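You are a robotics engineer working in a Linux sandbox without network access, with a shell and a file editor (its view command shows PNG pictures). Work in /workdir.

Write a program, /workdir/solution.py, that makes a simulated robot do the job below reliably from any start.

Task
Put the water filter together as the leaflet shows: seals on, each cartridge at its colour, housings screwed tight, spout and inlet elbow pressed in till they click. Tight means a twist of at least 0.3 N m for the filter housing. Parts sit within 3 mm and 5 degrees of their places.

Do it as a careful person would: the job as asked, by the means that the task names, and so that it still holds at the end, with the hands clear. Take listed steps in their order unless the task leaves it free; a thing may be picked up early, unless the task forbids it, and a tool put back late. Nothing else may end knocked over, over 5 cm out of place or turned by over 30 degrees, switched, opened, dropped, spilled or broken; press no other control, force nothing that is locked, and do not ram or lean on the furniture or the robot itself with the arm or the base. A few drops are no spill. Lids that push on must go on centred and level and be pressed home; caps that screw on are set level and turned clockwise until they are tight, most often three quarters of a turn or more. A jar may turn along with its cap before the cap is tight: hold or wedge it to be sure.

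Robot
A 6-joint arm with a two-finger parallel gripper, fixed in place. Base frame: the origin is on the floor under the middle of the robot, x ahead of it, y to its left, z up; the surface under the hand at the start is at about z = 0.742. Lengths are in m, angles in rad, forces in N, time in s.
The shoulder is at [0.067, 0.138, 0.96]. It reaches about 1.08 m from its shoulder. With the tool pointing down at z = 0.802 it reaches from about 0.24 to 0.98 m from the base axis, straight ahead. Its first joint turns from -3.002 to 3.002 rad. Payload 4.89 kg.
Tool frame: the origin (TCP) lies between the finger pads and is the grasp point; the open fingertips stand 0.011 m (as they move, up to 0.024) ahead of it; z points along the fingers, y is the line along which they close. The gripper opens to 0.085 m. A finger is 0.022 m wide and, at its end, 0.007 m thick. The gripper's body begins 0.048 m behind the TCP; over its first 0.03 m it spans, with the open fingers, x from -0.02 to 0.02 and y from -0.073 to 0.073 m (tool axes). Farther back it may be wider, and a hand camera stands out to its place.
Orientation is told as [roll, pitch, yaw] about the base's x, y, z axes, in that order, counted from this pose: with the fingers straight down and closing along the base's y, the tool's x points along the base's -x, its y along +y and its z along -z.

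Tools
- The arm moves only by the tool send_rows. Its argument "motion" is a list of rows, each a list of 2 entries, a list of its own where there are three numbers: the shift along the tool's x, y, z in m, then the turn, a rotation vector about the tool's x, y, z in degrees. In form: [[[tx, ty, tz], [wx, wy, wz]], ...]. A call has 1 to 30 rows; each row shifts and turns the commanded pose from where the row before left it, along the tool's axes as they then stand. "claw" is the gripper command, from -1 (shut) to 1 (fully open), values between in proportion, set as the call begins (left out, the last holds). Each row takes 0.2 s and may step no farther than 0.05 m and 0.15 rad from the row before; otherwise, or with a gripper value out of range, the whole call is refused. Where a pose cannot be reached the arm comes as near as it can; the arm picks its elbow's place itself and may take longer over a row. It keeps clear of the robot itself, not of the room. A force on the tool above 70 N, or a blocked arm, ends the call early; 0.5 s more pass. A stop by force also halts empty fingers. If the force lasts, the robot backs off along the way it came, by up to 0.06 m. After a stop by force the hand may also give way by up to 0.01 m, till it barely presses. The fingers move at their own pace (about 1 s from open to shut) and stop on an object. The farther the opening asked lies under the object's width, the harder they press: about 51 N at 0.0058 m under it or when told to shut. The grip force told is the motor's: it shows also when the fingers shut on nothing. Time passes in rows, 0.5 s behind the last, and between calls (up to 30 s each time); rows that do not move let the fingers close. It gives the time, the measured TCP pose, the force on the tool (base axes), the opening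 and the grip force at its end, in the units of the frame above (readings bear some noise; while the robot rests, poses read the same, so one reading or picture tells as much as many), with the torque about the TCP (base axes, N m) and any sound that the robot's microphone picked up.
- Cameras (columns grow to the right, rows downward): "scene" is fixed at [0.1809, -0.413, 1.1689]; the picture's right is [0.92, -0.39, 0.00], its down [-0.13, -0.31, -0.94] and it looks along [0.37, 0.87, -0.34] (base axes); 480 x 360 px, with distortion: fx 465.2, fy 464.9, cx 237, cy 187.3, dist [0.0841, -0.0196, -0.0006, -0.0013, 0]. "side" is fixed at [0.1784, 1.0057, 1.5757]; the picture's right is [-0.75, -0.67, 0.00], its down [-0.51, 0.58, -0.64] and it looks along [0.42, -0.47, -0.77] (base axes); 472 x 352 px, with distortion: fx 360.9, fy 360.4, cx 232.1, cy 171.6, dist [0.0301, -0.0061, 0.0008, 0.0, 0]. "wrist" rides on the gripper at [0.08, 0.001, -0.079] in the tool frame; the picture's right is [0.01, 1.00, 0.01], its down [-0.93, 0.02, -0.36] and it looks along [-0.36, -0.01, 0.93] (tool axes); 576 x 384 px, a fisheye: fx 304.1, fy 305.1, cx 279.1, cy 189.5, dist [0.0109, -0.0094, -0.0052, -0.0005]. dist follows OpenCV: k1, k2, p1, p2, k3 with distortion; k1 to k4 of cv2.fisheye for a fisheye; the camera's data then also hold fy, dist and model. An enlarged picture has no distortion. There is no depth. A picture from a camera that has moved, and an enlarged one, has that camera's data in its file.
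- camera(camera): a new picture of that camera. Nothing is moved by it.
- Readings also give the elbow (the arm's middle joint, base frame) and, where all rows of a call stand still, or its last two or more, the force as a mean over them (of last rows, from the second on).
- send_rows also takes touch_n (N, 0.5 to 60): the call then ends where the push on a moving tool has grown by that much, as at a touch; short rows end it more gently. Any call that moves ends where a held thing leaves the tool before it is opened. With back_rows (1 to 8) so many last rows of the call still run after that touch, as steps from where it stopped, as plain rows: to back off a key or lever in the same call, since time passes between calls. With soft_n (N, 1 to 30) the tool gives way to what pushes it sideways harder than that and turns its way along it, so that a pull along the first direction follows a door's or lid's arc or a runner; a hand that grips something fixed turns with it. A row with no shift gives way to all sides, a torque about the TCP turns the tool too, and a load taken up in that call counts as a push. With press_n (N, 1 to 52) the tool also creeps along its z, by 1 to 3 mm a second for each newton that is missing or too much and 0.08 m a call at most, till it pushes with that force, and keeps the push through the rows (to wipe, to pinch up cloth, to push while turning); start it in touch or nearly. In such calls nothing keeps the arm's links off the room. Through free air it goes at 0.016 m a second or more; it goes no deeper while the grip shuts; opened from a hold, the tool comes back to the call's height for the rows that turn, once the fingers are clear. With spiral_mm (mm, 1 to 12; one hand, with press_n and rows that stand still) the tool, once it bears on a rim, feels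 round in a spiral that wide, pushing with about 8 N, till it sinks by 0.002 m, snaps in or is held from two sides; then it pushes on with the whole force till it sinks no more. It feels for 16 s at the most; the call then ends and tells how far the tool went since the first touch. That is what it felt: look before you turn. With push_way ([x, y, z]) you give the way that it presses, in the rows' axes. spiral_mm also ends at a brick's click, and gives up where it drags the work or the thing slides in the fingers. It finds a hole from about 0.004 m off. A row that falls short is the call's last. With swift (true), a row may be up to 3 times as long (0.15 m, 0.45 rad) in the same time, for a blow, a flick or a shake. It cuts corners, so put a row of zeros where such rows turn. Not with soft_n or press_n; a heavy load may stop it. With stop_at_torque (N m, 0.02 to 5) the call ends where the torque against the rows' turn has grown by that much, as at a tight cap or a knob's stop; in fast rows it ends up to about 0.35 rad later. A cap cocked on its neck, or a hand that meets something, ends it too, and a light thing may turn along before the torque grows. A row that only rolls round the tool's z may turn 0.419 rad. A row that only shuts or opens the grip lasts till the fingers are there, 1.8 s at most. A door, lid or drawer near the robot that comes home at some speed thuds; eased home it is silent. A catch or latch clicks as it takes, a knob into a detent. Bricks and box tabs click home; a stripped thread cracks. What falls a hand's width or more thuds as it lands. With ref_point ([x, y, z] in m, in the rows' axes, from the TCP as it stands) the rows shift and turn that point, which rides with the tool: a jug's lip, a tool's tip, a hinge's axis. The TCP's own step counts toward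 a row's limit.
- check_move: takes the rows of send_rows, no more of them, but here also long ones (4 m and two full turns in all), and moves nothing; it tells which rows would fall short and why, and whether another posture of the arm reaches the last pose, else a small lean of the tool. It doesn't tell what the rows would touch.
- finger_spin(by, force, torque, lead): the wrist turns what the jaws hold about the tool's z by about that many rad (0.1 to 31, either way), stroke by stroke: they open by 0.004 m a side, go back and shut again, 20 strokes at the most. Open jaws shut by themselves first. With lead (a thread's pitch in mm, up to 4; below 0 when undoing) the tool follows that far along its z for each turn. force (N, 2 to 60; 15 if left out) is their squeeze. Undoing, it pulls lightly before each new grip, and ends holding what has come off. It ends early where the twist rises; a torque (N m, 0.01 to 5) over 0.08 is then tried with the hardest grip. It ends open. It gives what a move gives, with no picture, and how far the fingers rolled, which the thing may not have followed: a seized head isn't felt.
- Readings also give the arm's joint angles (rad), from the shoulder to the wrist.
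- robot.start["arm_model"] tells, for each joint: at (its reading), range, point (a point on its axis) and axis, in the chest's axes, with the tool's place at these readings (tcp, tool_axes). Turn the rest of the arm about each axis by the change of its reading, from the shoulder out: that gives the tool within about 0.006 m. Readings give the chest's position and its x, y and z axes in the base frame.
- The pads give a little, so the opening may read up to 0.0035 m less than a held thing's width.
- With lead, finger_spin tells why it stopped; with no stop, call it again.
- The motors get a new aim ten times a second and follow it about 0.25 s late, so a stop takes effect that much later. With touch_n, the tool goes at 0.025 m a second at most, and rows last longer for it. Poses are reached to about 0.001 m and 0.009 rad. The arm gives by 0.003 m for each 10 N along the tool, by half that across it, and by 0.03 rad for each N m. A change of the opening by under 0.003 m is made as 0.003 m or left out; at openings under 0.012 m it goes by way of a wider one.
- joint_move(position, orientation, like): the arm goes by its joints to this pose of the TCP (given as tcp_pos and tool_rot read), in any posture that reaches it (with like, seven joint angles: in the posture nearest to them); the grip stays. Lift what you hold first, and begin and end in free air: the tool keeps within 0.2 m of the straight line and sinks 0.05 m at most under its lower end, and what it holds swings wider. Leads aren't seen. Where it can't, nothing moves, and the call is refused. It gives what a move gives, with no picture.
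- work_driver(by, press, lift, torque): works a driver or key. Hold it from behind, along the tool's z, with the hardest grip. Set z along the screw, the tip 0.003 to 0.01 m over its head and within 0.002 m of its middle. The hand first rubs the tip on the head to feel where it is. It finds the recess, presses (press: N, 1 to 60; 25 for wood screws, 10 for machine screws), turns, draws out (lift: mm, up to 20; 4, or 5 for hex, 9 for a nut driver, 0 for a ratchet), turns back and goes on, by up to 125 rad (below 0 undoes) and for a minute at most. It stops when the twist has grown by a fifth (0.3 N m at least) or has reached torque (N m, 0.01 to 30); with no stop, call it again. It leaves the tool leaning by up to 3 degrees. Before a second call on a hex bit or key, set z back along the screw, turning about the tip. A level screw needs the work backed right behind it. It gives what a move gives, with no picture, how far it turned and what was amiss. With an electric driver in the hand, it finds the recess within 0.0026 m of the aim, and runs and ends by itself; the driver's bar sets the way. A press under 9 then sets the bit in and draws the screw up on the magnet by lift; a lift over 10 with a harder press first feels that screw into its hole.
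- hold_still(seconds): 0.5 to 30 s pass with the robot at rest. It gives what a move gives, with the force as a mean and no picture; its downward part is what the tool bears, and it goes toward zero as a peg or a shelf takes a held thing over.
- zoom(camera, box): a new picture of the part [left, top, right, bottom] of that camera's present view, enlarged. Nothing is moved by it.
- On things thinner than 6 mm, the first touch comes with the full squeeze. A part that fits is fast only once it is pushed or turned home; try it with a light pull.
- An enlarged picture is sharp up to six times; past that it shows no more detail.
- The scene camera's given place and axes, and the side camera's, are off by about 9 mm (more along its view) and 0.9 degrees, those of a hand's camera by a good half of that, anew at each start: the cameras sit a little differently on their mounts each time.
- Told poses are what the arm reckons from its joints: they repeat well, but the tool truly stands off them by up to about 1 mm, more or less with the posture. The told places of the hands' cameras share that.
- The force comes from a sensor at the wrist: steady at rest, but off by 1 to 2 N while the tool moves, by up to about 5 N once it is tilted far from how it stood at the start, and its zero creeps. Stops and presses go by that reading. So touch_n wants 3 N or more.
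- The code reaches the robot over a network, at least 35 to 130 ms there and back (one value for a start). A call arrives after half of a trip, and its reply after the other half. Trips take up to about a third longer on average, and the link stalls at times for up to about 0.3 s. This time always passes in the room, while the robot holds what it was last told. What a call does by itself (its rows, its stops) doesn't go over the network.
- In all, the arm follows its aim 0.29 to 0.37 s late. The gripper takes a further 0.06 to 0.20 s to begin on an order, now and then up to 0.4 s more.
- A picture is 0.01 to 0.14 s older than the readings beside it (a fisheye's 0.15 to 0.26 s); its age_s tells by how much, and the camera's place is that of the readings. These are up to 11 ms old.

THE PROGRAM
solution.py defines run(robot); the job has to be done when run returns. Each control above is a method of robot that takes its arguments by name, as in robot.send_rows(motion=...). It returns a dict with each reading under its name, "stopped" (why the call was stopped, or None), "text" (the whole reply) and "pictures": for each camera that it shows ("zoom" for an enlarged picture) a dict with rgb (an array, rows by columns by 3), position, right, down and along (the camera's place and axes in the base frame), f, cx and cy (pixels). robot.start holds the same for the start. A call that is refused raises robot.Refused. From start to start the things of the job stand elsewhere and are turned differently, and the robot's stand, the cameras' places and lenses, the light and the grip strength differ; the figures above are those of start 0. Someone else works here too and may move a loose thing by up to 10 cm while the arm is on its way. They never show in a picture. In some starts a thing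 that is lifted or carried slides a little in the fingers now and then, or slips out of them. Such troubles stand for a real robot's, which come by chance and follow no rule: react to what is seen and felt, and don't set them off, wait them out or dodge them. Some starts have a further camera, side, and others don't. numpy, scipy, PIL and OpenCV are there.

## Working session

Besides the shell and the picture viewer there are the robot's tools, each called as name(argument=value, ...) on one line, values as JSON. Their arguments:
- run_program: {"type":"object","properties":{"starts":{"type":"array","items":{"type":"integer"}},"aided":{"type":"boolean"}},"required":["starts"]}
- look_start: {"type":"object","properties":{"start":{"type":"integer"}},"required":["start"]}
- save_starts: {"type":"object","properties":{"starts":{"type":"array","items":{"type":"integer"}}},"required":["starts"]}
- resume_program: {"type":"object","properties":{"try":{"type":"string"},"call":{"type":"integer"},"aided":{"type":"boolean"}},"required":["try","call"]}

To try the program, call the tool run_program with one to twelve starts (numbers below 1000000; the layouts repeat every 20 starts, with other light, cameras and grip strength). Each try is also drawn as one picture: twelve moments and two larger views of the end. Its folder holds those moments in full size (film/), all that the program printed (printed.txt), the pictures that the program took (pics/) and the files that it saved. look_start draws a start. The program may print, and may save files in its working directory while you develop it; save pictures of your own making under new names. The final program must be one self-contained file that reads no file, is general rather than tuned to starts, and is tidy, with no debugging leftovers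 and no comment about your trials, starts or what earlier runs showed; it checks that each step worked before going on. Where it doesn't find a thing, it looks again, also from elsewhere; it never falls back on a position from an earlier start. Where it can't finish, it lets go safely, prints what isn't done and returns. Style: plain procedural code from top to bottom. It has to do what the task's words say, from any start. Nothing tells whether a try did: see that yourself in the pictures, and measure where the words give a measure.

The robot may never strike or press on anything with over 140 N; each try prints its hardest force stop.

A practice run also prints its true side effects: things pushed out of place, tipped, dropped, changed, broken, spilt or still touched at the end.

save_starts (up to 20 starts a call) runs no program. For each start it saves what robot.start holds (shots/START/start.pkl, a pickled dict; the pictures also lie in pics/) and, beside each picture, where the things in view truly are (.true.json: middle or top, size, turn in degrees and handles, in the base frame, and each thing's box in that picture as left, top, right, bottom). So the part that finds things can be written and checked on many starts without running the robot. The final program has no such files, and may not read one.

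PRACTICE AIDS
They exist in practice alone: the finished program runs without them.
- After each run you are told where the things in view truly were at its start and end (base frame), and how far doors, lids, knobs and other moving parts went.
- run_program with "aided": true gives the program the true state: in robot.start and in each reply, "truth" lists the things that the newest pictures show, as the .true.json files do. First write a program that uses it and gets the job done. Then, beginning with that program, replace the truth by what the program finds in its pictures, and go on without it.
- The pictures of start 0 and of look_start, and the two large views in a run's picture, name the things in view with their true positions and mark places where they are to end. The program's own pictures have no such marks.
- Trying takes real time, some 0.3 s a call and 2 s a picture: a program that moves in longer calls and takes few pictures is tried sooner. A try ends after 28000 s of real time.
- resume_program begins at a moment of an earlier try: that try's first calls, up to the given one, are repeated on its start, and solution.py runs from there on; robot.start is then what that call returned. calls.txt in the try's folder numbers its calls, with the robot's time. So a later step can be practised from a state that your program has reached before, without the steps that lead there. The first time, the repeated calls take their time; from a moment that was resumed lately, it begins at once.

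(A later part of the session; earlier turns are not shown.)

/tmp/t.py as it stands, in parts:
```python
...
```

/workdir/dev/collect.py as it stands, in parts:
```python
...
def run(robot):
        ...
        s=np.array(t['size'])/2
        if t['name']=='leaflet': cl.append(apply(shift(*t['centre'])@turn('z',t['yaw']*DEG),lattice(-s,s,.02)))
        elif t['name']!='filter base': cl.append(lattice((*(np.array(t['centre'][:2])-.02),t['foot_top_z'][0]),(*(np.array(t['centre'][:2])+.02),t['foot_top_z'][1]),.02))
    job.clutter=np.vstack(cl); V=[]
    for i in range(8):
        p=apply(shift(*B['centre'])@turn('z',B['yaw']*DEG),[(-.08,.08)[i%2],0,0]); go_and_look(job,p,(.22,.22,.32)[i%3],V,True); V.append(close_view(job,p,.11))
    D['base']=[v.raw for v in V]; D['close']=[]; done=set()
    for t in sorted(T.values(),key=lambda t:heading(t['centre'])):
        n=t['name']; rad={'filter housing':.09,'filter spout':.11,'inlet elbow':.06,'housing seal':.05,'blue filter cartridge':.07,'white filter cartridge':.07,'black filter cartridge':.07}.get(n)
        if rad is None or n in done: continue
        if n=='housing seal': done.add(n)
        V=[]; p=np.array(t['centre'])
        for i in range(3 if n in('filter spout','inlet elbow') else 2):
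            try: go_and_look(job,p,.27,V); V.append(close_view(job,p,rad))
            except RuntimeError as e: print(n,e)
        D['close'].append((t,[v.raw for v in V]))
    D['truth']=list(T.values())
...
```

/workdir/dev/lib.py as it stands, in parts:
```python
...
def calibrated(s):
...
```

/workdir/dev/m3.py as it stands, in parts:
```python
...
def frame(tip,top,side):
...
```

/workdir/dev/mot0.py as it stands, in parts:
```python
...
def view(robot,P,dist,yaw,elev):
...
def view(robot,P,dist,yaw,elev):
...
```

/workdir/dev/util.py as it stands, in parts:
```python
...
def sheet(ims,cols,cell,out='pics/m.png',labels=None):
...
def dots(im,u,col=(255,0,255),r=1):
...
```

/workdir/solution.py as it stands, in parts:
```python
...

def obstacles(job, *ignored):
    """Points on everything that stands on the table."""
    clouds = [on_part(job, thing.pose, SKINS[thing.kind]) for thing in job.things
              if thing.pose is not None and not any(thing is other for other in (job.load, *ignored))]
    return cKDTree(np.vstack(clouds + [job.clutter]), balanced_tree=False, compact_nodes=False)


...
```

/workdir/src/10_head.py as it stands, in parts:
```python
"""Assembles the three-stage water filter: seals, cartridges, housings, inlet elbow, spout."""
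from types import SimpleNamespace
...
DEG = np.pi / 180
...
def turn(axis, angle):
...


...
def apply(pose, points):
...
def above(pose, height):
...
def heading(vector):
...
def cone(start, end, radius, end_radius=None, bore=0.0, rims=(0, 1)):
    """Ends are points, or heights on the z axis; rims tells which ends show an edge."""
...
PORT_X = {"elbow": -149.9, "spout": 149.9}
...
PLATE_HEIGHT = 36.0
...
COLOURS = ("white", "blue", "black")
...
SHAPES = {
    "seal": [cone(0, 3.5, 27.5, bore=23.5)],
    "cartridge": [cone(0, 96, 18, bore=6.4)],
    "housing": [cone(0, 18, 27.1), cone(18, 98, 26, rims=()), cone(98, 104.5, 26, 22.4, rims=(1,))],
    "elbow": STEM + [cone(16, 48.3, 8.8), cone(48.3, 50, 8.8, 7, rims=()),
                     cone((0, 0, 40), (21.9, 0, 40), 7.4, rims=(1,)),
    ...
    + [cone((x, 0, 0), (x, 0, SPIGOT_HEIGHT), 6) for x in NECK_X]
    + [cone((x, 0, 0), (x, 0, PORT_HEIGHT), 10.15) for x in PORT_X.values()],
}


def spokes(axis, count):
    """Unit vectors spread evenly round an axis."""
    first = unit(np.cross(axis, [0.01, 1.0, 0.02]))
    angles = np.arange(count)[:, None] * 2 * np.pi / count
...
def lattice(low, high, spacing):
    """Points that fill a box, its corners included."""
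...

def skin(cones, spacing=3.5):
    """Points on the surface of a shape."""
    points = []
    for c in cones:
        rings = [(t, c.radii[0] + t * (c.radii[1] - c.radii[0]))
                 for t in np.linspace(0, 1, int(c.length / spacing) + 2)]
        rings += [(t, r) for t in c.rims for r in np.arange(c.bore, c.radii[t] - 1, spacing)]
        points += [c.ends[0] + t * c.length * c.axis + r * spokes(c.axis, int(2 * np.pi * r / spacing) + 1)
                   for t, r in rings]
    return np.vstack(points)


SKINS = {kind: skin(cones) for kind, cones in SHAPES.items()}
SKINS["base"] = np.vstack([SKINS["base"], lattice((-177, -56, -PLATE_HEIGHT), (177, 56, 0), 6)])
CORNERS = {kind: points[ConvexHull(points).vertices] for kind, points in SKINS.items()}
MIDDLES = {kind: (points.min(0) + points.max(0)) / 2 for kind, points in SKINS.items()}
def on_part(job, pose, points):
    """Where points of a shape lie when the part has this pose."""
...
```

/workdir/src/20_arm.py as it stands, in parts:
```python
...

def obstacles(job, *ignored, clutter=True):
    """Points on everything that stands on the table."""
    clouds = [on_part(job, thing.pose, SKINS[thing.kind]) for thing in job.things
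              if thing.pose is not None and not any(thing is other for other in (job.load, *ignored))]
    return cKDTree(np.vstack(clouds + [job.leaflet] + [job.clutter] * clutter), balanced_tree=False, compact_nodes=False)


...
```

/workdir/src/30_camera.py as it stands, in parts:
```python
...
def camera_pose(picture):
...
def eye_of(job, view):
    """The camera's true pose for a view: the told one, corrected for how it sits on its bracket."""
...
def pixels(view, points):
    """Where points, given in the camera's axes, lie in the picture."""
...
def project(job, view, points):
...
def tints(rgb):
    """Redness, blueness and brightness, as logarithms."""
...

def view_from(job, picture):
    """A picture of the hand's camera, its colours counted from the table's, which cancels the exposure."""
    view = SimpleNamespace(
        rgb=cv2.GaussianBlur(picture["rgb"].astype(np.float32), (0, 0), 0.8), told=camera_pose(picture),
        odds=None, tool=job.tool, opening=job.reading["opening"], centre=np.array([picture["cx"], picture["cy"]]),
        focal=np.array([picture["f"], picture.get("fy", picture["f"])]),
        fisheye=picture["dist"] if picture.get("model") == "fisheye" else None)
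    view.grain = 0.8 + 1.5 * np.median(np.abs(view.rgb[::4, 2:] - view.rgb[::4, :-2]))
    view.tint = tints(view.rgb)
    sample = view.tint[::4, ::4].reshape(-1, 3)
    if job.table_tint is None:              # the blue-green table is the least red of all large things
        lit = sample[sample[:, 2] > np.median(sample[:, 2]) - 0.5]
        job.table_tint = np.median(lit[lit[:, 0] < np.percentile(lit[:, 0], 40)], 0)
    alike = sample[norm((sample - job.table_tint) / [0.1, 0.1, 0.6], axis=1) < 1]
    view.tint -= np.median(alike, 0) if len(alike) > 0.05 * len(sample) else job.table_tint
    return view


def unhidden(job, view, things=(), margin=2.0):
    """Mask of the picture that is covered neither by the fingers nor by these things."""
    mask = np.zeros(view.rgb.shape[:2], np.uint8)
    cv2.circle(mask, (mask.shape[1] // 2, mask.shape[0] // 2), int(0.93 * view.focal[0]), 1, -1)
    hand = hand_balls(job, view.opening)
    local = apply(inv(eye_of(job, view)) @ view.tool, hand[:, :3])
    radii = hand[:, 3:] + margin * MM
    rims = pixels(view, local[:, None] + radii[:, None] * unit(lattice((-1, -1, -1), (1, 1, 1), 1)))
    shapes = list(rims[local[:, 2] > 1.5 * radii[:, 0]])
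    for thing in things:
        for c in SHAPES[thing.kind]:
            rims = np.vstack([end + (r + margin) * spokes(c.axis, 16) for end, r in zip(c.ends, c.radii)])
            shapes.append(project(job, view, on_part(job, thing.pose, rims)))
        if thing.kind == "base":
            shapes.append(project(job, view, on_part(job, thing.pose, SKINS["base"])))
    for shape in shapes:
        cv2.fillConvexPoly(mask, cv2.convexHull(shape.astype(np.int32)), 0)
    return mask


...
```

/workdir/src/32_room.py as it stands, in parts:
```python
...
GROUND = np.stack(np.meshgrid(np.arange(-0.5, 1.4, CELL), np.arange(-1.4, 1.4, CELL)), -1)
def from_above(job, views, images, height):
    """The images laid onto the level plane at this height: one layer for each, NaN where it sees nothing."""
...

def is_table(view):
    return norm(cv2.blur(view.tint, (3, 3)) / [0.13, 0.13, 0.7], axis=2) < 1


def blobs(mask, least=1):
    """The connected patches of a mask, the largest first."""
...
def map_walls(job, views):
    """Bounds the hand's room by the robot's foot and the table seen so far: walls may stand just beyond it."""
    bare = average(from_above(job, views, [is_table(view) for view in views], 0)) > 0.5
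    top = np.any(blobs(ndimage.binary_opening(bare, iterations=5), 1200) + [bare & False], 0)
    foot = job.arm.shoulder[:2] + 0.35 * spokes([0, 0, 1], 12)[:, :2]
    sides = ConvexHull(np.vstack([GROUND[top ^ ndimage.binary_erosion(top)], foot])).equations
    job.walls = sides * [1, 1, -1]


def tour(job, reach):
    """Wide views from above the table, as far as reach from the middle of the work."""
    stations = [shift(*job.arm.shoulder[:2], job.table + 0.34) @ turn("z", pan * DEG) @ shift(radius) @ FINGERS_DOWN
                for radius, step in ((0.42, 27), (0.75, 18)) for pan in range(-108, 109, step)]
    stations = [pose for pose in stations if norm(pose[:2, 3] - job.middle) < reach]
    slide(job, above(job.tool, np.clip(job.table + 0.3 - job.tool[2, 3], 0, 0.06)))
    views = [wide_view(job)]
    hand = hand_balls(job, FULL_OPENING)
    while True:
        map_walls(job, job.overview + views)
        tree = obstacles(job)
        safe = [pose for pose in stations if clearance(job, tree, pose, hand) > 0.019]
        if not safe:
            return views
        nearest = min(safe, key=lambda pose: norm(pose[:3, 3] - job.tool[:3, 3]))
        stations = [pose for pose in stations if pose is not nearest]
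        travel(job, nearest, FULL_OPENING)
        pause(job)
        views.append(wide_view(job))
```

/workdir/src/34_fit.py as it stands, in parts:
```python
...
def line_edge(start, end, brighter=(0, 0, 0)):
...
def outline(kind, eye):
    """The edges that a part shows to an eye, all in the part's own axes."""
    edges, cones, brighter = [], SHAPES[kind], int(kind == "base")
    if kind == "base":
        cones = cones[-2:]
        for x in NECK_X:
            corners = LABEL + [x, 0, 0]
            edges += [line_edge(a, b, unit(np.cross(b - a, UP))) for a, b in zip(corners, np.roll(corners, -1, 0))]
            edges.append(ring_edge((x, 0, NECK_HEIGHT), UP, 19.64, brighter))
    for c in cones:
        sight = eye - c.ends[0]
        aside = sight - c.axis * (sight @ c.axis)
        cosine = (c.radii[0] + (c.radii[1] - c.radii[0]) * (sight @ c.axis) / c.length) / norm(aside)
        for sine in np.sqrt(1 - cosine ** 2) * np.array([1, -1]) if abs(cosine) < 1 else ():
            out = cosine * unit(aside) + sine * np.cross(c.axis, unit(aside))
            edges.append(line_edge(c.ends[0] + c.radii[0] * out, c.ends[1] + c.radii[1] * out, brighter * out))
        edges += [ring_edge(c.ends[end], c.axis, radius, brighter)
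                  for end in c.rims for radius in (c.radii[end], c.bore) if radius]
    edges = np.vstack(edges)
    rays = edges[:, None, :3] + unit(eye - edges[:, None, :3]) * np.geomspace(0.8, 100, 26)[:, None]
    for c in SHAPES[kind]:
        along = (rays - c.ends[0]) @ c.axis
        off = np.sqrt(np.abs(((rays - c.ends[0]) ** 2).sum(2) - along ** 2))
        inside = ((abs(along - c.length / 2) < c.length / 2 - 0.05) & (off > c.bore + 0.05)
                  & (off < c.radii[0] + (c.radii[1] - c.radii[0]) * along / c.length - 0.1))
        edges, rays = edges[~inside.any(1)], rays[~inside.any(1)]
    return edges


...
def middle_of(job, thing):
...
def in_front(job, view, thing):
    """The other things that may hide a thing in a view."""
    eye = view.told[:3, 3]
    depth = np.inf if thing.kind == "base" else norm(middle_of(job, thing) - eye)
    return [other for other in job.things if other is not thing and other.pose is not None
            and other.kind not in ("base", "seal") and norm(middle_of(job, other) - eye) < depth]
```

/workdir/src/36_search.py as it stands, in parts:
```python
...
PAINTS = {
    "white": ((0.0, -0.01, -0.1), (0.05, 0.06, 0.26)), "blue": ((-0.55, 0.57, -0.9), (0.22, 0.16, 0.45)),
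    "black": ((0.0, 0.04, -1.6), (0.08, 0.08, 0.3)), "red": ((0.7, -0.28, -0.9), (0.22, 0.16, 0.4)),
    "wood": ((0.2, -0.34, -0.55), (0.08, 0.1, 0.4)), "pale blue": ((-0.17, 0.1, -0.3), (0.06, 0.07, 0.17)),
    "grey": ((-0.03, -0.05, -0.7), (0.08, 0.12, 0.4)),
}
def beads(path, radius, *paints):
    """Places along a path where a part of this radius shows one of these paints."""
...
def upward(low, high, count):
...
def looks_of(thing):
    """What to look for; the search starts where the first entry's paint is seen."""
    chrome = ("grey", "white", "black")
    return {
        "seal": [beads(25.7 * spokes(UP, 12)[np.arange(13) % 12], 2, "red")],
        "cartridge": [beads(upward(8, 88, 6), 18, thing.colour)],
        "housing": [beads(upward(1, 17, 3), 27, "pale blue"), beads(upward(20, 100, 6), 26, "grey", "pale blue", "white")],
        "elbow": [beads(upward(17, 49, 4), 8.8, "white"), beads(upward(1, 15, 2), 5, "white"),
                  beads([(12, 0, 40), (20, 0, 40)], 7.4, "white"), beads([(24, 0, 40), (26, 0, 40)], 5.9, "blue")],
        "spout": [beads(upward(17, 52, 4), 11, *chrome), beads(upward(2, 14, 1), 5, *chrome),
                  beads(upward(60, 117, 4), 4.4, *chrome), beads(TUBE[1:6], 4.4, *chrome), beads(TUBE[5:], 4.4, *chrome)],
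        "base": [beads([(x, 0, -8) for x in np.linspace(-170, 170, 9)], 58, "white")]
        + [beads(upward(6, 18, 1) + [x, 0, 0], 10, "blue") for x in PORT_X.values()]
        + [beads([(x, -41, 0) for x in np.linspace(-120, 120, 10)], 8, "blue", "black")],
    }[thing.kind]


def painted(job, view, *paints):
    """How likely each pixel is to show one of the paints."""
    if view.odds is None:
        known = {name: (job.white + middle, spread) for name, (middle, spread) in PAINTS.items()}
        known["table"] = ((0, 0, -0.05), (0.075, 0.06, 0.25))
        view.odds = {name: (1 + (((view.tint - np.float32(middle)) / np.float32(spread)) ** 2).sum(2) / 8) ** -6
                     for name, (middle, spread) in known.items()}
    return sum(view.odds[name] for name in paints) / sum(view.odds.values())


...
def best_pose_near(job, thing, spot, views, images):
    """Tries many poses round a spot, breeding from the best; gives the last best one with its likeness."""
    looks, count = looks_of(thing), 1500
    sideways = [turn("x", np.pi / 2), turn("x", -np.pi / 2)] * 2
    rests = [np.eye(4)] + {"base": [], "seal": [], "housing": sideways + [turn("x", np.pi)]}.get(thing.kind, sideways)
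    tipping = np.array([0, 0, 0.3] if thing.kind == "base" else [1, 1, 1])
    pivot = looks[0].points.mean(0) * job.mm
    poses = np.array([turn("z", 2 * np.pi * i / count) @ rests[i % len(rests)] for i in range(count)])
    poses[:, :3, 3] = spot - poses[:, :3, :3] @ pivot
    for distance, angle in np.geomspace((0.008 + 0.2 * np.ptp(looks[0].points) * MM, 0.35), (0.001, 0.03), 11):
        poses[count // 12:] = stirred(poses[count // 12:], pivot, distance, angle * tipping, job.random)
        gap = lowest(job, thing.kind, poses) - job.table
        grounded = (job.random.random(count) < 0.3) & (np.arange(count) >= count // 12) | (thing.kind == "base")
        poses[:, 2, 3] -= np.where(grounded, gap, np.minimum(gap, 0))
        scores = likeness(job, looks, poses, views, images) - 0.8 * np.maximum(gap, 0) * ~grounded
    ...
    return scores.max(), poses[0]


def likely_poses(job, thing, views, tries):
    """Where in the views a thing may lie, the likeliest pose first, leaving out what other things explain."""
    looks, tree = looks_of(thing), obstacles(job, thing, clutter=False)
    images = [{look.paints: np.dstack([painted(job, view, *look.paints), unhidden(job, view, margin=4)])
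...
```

View /workdir/pics/m.png

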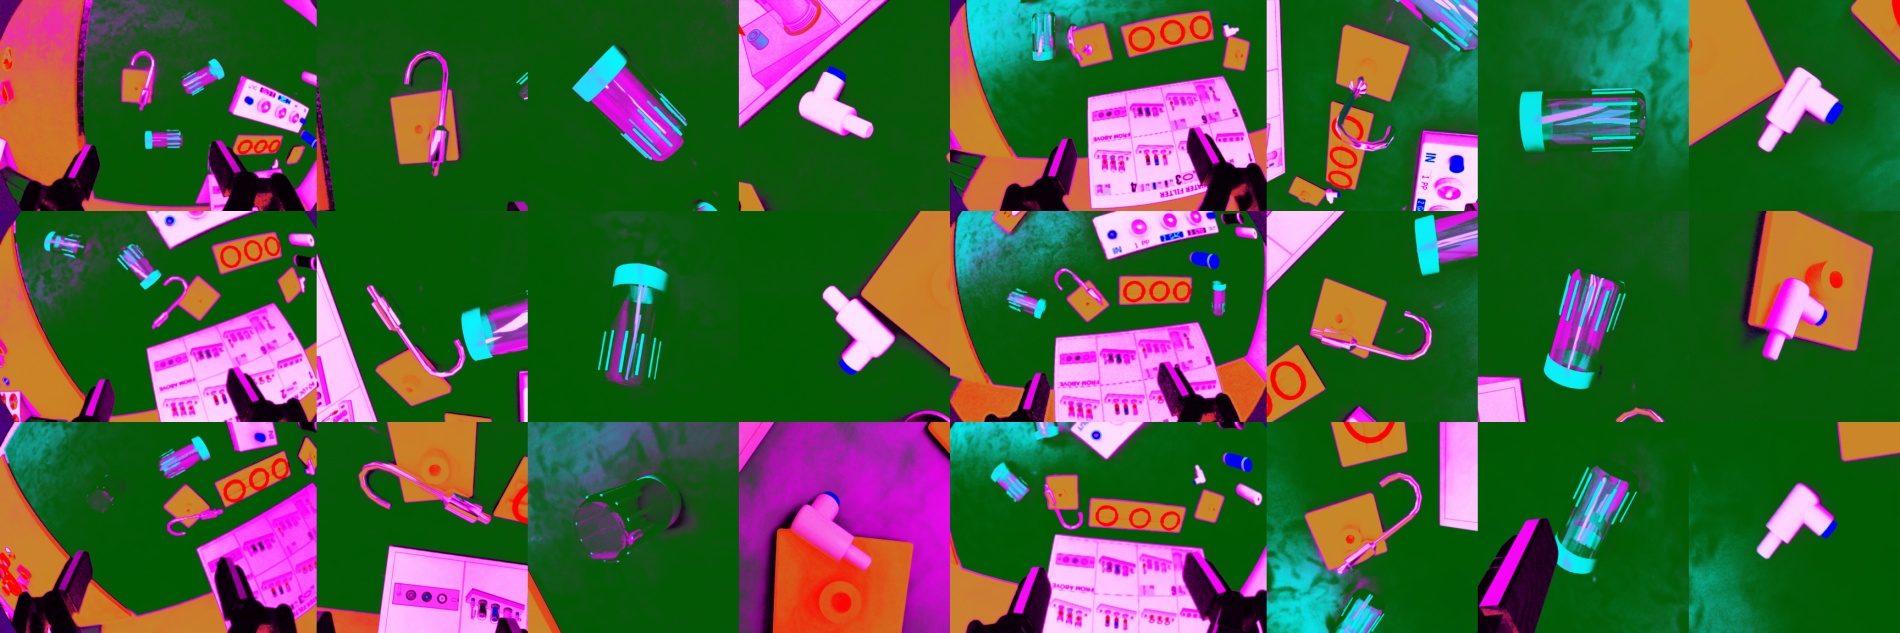

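```bash
cd /workdir && python - <<'E'
s=open('src/30_camera.py').read()
a=s.index('def view_from'); b=s.index('def unhidden')
s=s[:a]+'''def table_shading(tint, usual, spread):
    """The tint of the bare table all over a picture, with its shadows and sheen, which change over spread pixels."""
    small = cv2.resize(tint, None, fx=0.125, fy=0.125, interpolation=cv2.INTER_AREA)
    rough = cv2.resize(tint ** 2, small.shape[1::-1], interpolation=cv2.INTER_AREA) - small ** 2
    plain = (norm((small - usual) / [0.3, 0.25, 0.9], axis=2) < 1) / (1 + rough.sum(2) / 0.03 ** 2) ** 2
    shading = np.full_like(small, usual)
    for tolerance, blur in ((0.15, 6), (0.1, 4), (0.06, 2), (0.04, 1), (0.03, 1)):
        weight = plain / (1 + (((small - shading) / [1, 1, 2.5]) ** 2).sum(2) / tolerance ** 2) ** 2
        sums = cv2.GaussianBlur(np.dstack([(small - shading) * weight[..., None], weight]), (0, 0), blur * spread / 8)
        shading += sums[..., :3] / (sums[..., 3:] + 0.02)
    return cv2.resize(shading, tint.shape[1::-1])


def view_from(job, picture):
    """A picture of the hand's camera, its tints counted from the table's, which cancels exposure and shade."""
    rgb = cv2.GaussianBlur(picture["rgb"].astype(np.float32), (0, 0), 0.8)
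    tint = tints(rgb)
    if job.table_tint is None:              # the blue-green table is the least red of all large things
        lit = tint[tint[..., 2] > np.median(tint[..., 2]) - 0.5]
        job.table_tint = np.median(lit[lit[:, 0] < np.percentile(lit[:, 0], 40)], 0)
    shading = table_shading(tint, job.table_tint, 0.08 * picture["f"])
    typical = np.median(shading[::8, ::8], (0, 1))
    sheen = np.clip((shading[..., 2:] - typical[2]) / 0.1, 0, 1) * (shading - typical)
    return SimpleNamespace(
        rgb=rgb, off_table=tint - shading, tint=tint - shading + sheen, odds=None,
        grain=0.8 + 1.5 * np.median(np.abs(rgb[::4, 2:] - rgb[::4, :-2])),
        told=camera_pose(picture), tool=job.tool, opening=job.reading["opening"],
        centre=np.array([picture["cx"], picture["cy"]]), focal=np.array([picture["f"], picture.get("fy", picture["f"])]),
        fisheye=picture["dist"] if picture.get("model") == "fisheye" else None)


'''+s[b:]
open('src/30_camera.py','w').write(s)
s=open('src/36_search.py').read()
a=s.index('        known = {name'); b=s.index('    return sum(view.odds[name]')
s=s[:a]+'''        strays = {name: (view.tint - np.float32(job.white + middle)) / np.float32(spread)
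                  for name, (middle, spread) in PAINTS.items()}
        strays["table"] = (view.off_table - np.float32([0, 0, -0.03])) / np.float32([0.026, 0.024, 0.07])
        view.odds = {name: (1 + np.einsum("ijk,ijk->ij", stray, stray) / 8) ** -6 for name, stray in strays.items()}
        view.odds["table"] *= 10
'''+s[b:]
open('src/36_search.py','w').write(s)
E
python /tmp/t.py
```

```text
(no output)
```

View /workdir/pics/m.png

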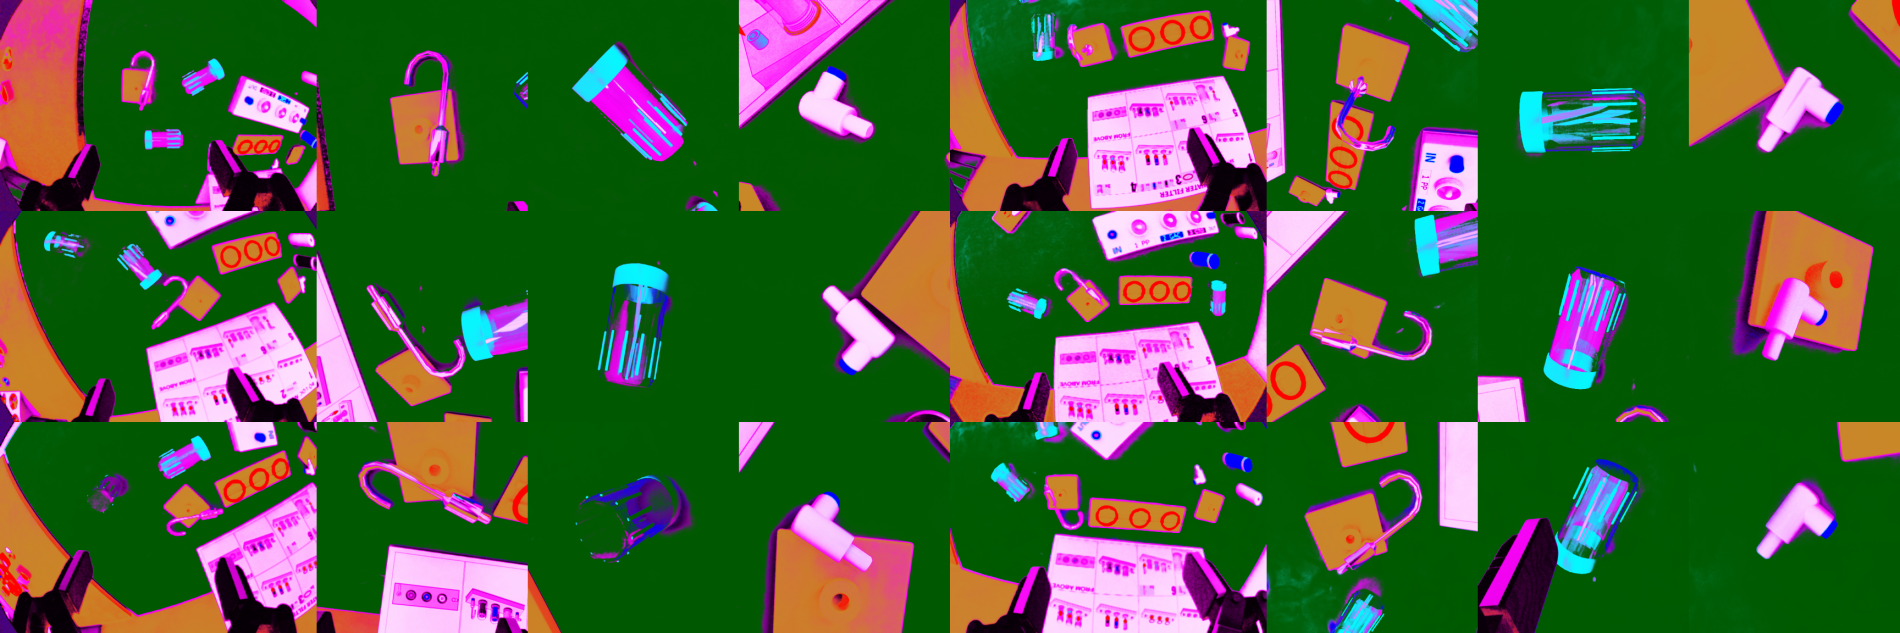

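```bash
cd /workdir && cat > /tmp/t.py <<'E'
exec(open('dev/lib.py').read())
ims=[]
for s in (45,41):
    job,D,V=calibrated(s); t,W=[c for c in D['close'] if c[0]['name']=='filter housing' and c[0]['tilt']<10][0]
    vs=sorted(V,key=lambda v:norm(project(job,v,t['centre'])-v.centre+[0,50]))[:5]+[D['mk'](w) for w in W]; a=[];b=[]
    for v in vs:
        g=np.hypot(cv2.Sobel(v.rgb,-1,1,0),cv2.Sobel(v.rgb,-1,0,1)).mean(2)/8/v.grain
        u=tuple(project(job,v,t['centre'])); c=(lambda im:cv2.getRectSubPix(np.float32(im),(130,130),u)) if v.fisheye is not None else (lambda im:im)
        a.append(c(v.rgb)*1.5); b.append(c(g)*100)
    ims+=a+b
sheet(ims,7,220)
E
python /tmp/t.py
```

```text
(no output)
```

View /workdir/pics/m.png

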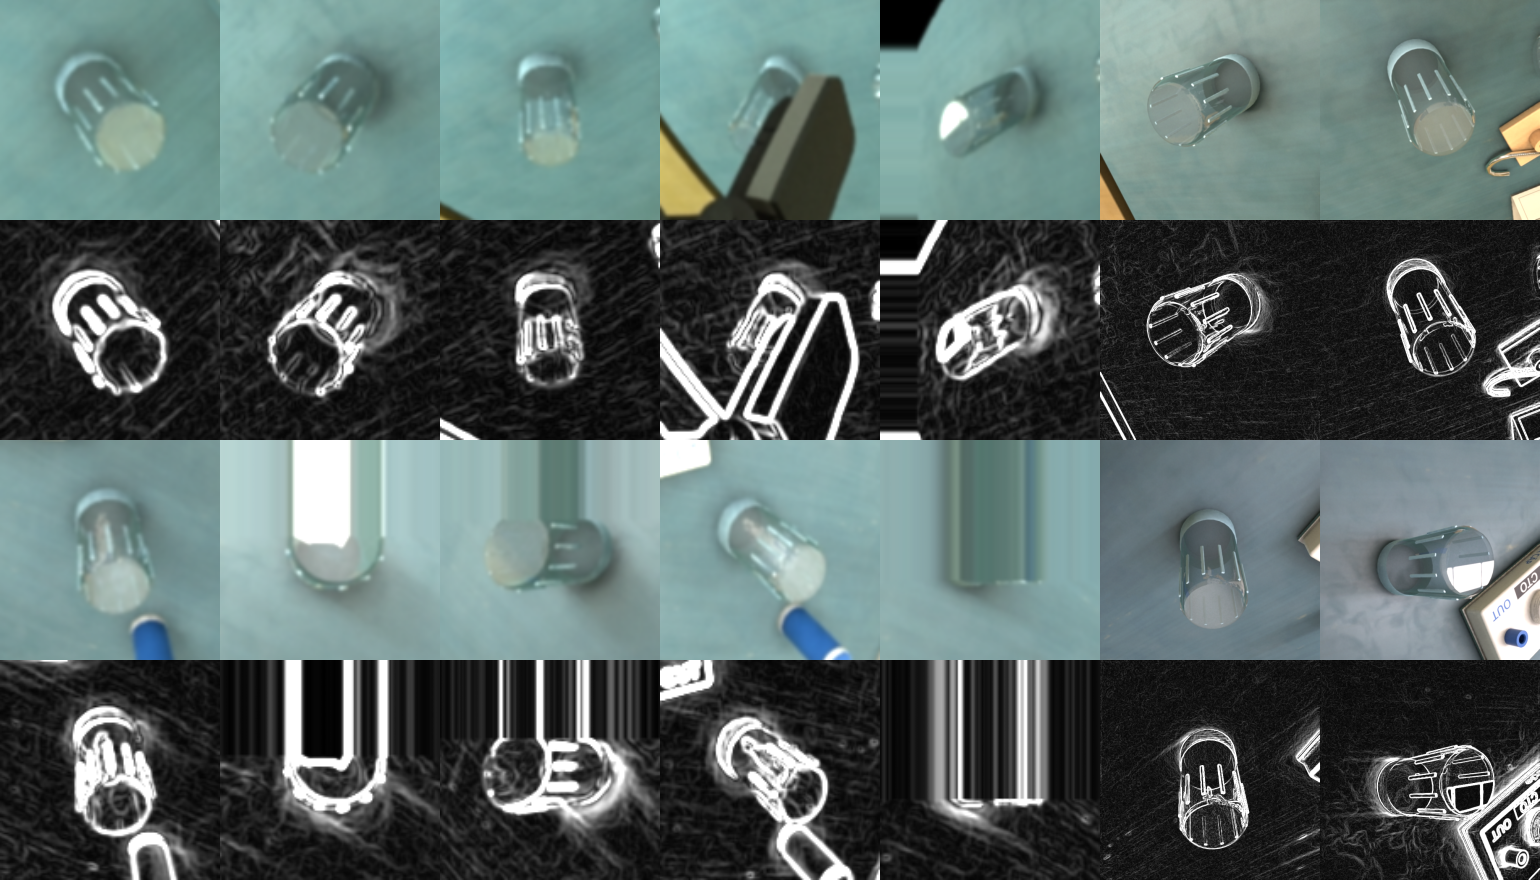

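```bash
cd /workdir && python - <<'E'
s=open('src/36_search.py').read()
s=s.replace('''        view.odds["table"] *= 10
''','''        edges = np.hypot(cv2.Sobel(view.rgb, -1, 1, 0), cv2.Sobel(view.rgb, -1, 0, 1)).mean(2) > 8 * view.grain
        gap = 0.018 * view.focal[0]
        glassy = ndimage.distance_transform_edt(ndimage.distance_transform_edt(~edges) < gap) > gap + 2.5
        view.odds["glassy"] = 10 * view.odds["table"] * glassy + 0.002      # the table, seen through or mirrored
        view.odds["table"] *= 10 * ~glassy
''')
s=s.replace('chrome = ("grey", "white", "black")','chrome, clear = ("glassy", "grey", "white", "black"), ("glassy", "grey", "white", "pale blue")')
s=s.replace('''[beads(upward(1, 17, 3), 27, "pale blue"), beads(upward(20, 100, 6), 26, "grey", "pale blue", "white")],''','''[beads(upward(0, 104, 9), 26, *clear), beads(upward(1, 17, 3), 27, "pale blue")],
        "holder": [beads([(x, 0, 12) for x in np.linspace(-40, 40, 6)], 42, "wood"),
                   beads([(0, y, 12) for y in np.linspace(-44, 44, 6)], 38, "wood")],
        "rack": [beads([(x, 0, 8) for x in np.linspace(-130, 130, 15)], 36, "wood", "red")],''')
s=s.replace('''{"base": [], "seal": [], "housing": sideways + [turn("x", np.pi)]}.get(thing.kind, sideways)''','''{"base": [], "rack": [], "seal": [], "holder": [turn("x", np.pi)],
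                           "housing": sideways + [turn("x", np.pi)]}.get(thing.kind, sideways)''')
s=s.replace('if thing.kind == "base" else [1, 1, 1]','if thing.kind in ("base", "rack") else [1, 1, 1]').replace('| (thing.kind == "base")','| (thing.kind in BOXES)')
s=s.replace("obstacles(job, thing, clutter=False)","obstacles(job, thing, *(t for t in job.things if t.kind in (\"holder\", \"rack\")))")
open('src/36_search.py','w').write(s)
s=open('src/20_arm.py').read()
s=s.replace('def obstacles(job, *ignored, clutter=True):','def obstacles(job, *ignored):').replace(' + [job.clutter] * clutter','')
open('src/20_arm.py','w').write(s)
s=open('src/10_head.py').read()
s=s.replace('''for x in PORT_X.values()],
}
''','''for x in PORT_X.values()],
    "holder": [cone(14, 32, 12, bore=5.6)],
    "rack": [],
}
BOXES = {"base": ((-177, -56, -PLATE_HEIGHT), (177, 56, 0)), "holder": ((-38, -42, 1), (38, 42, 14)),
         "rack": ((-125, -36, 0), (125, 36, 16))}
''')
s=s.replace('def skin(cones, spacing=3.5):','def skin(kind, spacing=3.5):').replace('''    points = []
    for c in cones:
        rings''','''    points = []
    if kind in BOXES:
        block = lattice(*BOXES[kind], spacing)
        points.append(block[np.isclose(block[:, None], BOXES[kind]).any((1, 2))])
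    for c in SHAPES[kind]:
        rings''')
s=s.replace('SKINS = {kind: skin(cones) for kind, cones in SHAPES.items()}','SKINS = {kind: skin(kind) for kind in SHAPES}')
s=s.replace('SKINS["base"] = np.vstack([SKINS["base"], lattice((-177, -56, -PLATE_HEIGHT), (177, 56, 0), 6)])\n','')
open('src/10_head.py','w').write(s)
s=open('src/30_camera.py').read()
s=s.replace('''        if thing.kind == "base":
            shapes.append(project(job, view, on_part(job, thing.pose, SKINS["base"])))''','''        if thing.kind in BOXES:
            shapes.append(project(job, view, on_part(job, thing.pose, lattice(*BOXES[thing.kind], 60))))''')
open('src/30_camera.py','w').write(s)
s=open('src/34_fit.py').read()
s=s.replace('''    for c in cones:
        sight''','''    elif kind in BOXES:
        low, high = np.array(BOXES[kind], float)
        corners = lattice(low, high, 999)
        edges += [line_edge(a, b) for a in corners for b in corners if (a != b).sum() == 1 and (a <= b).all()
                  and ((a == b) & ((eye - a) * (2 * a - low - high) > 0)).any()]
    for c in cones:
        sight''')
s=s.replace('''        edges, rays = edges[~inside''','''        if kind == "holder":
            inside |= ((rays > low + 0.1) & (rays < high - 0.1)).all(2)
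        edges, rays = edges[~inside''')
s=s.replace('depth = np.inf if thing.kind == "base"','depth = np.inf if thing.kind in BOXES').replace('other.kind not in ("base", "seal")','other.kind not in (*BOXES, "seal")')
open('src/34_fit.py','w').write(s)
s=open('src/32_room.py').read()
s=s.replace('''def is_table(view):
    return norm(cv2.blur(view.tint, (3, 3)) / [0.13, 0.13, 0.7], axis=2) < 1
''','''def is_table(job, view):
    return (norm(view.off_table / [0.08, 0.08, 0.3], axis=2) < 1) & (tints(view.rgb)[..., 0] < job.table_tint[0] + 0.13)
''').replace('is_table(view) for','is_table(job, view) for')
s=s.replace('''def tour(job''','''def map_leaflet(job, views):
    """Points on the leaflet: the large pale board that leans back from its front edge."""
    paper = np.fmin.reduce(from_above(job, views, [1 - painted(job, view, "table", "wood") for view in views], 0)) > 0.3
    paper &= (GROUND @ job.walls[:, :2].T < job.walls[:, 2]).all(2)
    paper &= (abs((GROUND - job.base.pose[:2, 3]) @ job.base.pose[:2, :2]) > [0.2, 0.075]).any(2)
    disc = cv2.getStructuringElement(cv2.MORPH_ELLIPSE, (19, 19))
    paper = cv2.morphologyEx(ndimage.binary_fill_holes(paper).astype(np.uint8), cv2.MORPH_OPEN, disc)
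    for patch in blobs(paper, 1200)[:1]:
        cells = GROUND[patch]
        frames = [turn("z", heading(cells.mean(0)) + angle * DEG) for angle in range(-70, 71)]
        spans = [cells @ frame[:2, :2] for frame in frames]
        best = np.argmax([(span[:, 0] < span[:, 0].min() + 0.012).sum() for span in spans])
        front, left = spans[best].min(0)
        left, right = np.percentile(spans[best][spans[best][:, 0] < front + 0.06, 1], (0, 100))
        wedge = lattice((front, left, 0), (front + 0.2, right, 0.28), 0.01)
        job.leaflet = apply(above(frames[best], job.table), wedge[wedge[:, 2] < 1.45 * (wedge[:, 0] - front) + 0.012])


def tour(job''')
open('src/32_room.py','w').write(s)
E
cat > dev/det.py <<'E'
exec(open('dev/lib.py').read())
ims=[]
NAME={'seal':'housing seal','housing':'filter housing','spout':'filter spout','elbow':'inlet elbow','rack':'seal holder'}
for s in map(int,sys.argv[1:]):
    job,D,V=calibrated(s); t0=time.time(); map_walls(job,V); map_leaflet(job,V); line=f'{s}'
    if s<44: print([(np.round(np.array(t['size'])/job.mm).tolist(),t['tilt']) for t in D['truth'] if 'holder' in t['name']])
    for kind,colour,n in [('rack',None,1),('holder',None,2),('seal',None,3)]+[('cartridge',c,1) for c in COLOURS[::-1]]+[('elbow',None,1),('housing',None,3),('spout',None,1)]:
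        th=SimpleNamespace(kind=kind,colour=colour,pose=None); F=likely_poses(job,th,V,4+2*n); line+=f' | {colour or kind}'; got=[]
        T=[t for t in D['truth'] if t['name']==NAME.get(kind,f'{colour} filter cartridge') or kind=='holder' and t['name'] in('elbow holder','spout holder')]
        for sc,P in F:
            th=SimpleNamespace(kind=kind,colour=colour,pose=P); m=middle_of(job,th)
            if any(norm(m-g)<.035 for g in got): continue
            got.append(m); e=min([norm(m-t['centre'])*1000 for t in T]+[999])
            line+=(' %.2f/%.0f'%(sc,e) if len(got)<=n else ' (%.2f)'%sc).replace(' 0.',' .').replace('(0.','(.')
            if len(got)>n: break
            job.things.append(th)
    print(line,'%.0fs'%(time.time()-t0))
    v=min(V,key=lambda v:norm(project(job,v,middle_of(job,job.things[1]))-v.centre+[0,40])); im=v.rgb.astype(np.uint8); dots(im,project(job,v,job.leaflet[job.leaflet[:,2]<job.table+.001]),(0,0,255),.5)
    for th in job.things: dots(im,project(job,v,on_part(job,th.pose,outline(th.kind,apply(inv(th.pose),eye_of(job,v)[:3,3])/job.mm)[::2,:3])),(255,0,255),.5)
    ims.append(im)
sheet(ims,3,576)
E
python dev/det.py 40 41 42 43 44 45 46 47 48
```

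```text
[([76.0, 84.0, 32.0], 0), ([221.0, 76.0, 15.0], 0), ([76.0, 84.0, 32.0], 180)]
40 | rack .80/7 (.51) | holder .77/2 .64/32 (.52) | seal .74/1 .73/2 .70/1 (.23) | black .72/2 (.44) | blue .80/3 (.46) | white .58/297 (.54) | elbow .70/5 (.33) | housing .86/11 .78/8 .76/10 (.39) | spout .34/998 (.30) 15s
[([76.0, 84.0, 32.0], 0), ([219.0, 72.0, 16.0], 0), ([76.0, 84.0, 32.0], 0)]
41 | rack .80/3 (.41) | holder .86/2 .79/2 (.52) | seal .79/3 .76/4 .76/3 (.15) | black .67/5 (.18) | blue .84/3 (.57) | white .66/949 (.66) | elbow .75/3 (.38) | housing .70/11 .67/14 .52/4 (.39) | spout .41/571 (.38) 14s
[([213.0, 72.0, 16.0], 0), ([76.0, 84.0, 32.0], 0), ([76.0, 84.0, 32.0], 0)]
42 | rack .77/16 (.76) | holder .83/4 .80/1 (.52) | seal .82/3 .82/3 .82/3 (.24) | black .57/755 (.57) | blue .80/5 (.34) | white .67/29 (.60) | elbow .35/335 (.27) | housing .81/6 .79/10 .77/9 (.30) | spout .52/8 (.37) 14s
[([76.0, 84.0, 32.0], 0), ([76.0, 84.0, 32.0], 0), ([230.0, 70.0, 16.0], 0)]
43 | rack .84/11 (.33) | holder .89/3 .88/9 (.69) | seal .83/3 .81/3 .81/4 (.23) | black .72/21 (.55) | blue .79/1 (.69) | white .68/26 (.58) | elbow .58/5 (.42) | housing .84/7 .78/5 .78/10 (.41) | spout .58/617 (.48) 14s
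44 | rack .80/5 (.40) | holder .73/3 .69/10 (.60) | seal .80/4 .79/5 .77/3 (.12) | black .65/4 (.58) | blue .80/2 (.29) | white .68/30 (.52) | elbow .54/4 (.29) | housing .83/11 .83/9 .81/8 (.31) | spout .38/532 (.38) 14s
45 | rack .78/21 (.77) | holder .78/11 .74/6 (.53) | seal .84/1 .83/1 .82/1 (.14) | black .68/4 (.23) | blue .82/5 (.51) | white .56/250 (.55) | elbow .53/4 (.30) | housing .79/5 .77/9 .37/470 (.32) | spout .37/567 (.29) 14s
46 | rack .87/8 | holder .83/3 .68/4 (.59) | seal .82/2 .82/2 .80/2 (.21) | black .70/518 (.68) | blue .77/2 (.59) | white .66/413 (.66) | elbow .26/572 (.25) | housing .80/7 .78/6 .78/3 (.47) | spout .39/525 (.27) 15s
47 | rack .92/6 (.20) | holder .87/3 .78/6 (.68) | seal .82/2 .81/4 .78/1 (.12) | black .71/671 (.61) | blue .78/3 (.46) | white .53/391 (.39) | elbow .66/5 (.35) | housing .81/7 .78/8 .77/10 (.42) | spout .29/763 (.28) 14s
48 | rack .82/10 (.30) | holder .78/3 .74/3 (.67) | seal .81/3 .80/2 .76/3 (.23) | black .65/479 (.54) | blue .79/1 (.69) | white .62/6 (.59) | elbow .67/2 (.29) | housing .79/45 .69/8 .66/7 (.49) | spout .62/637 (.36) 15s
```

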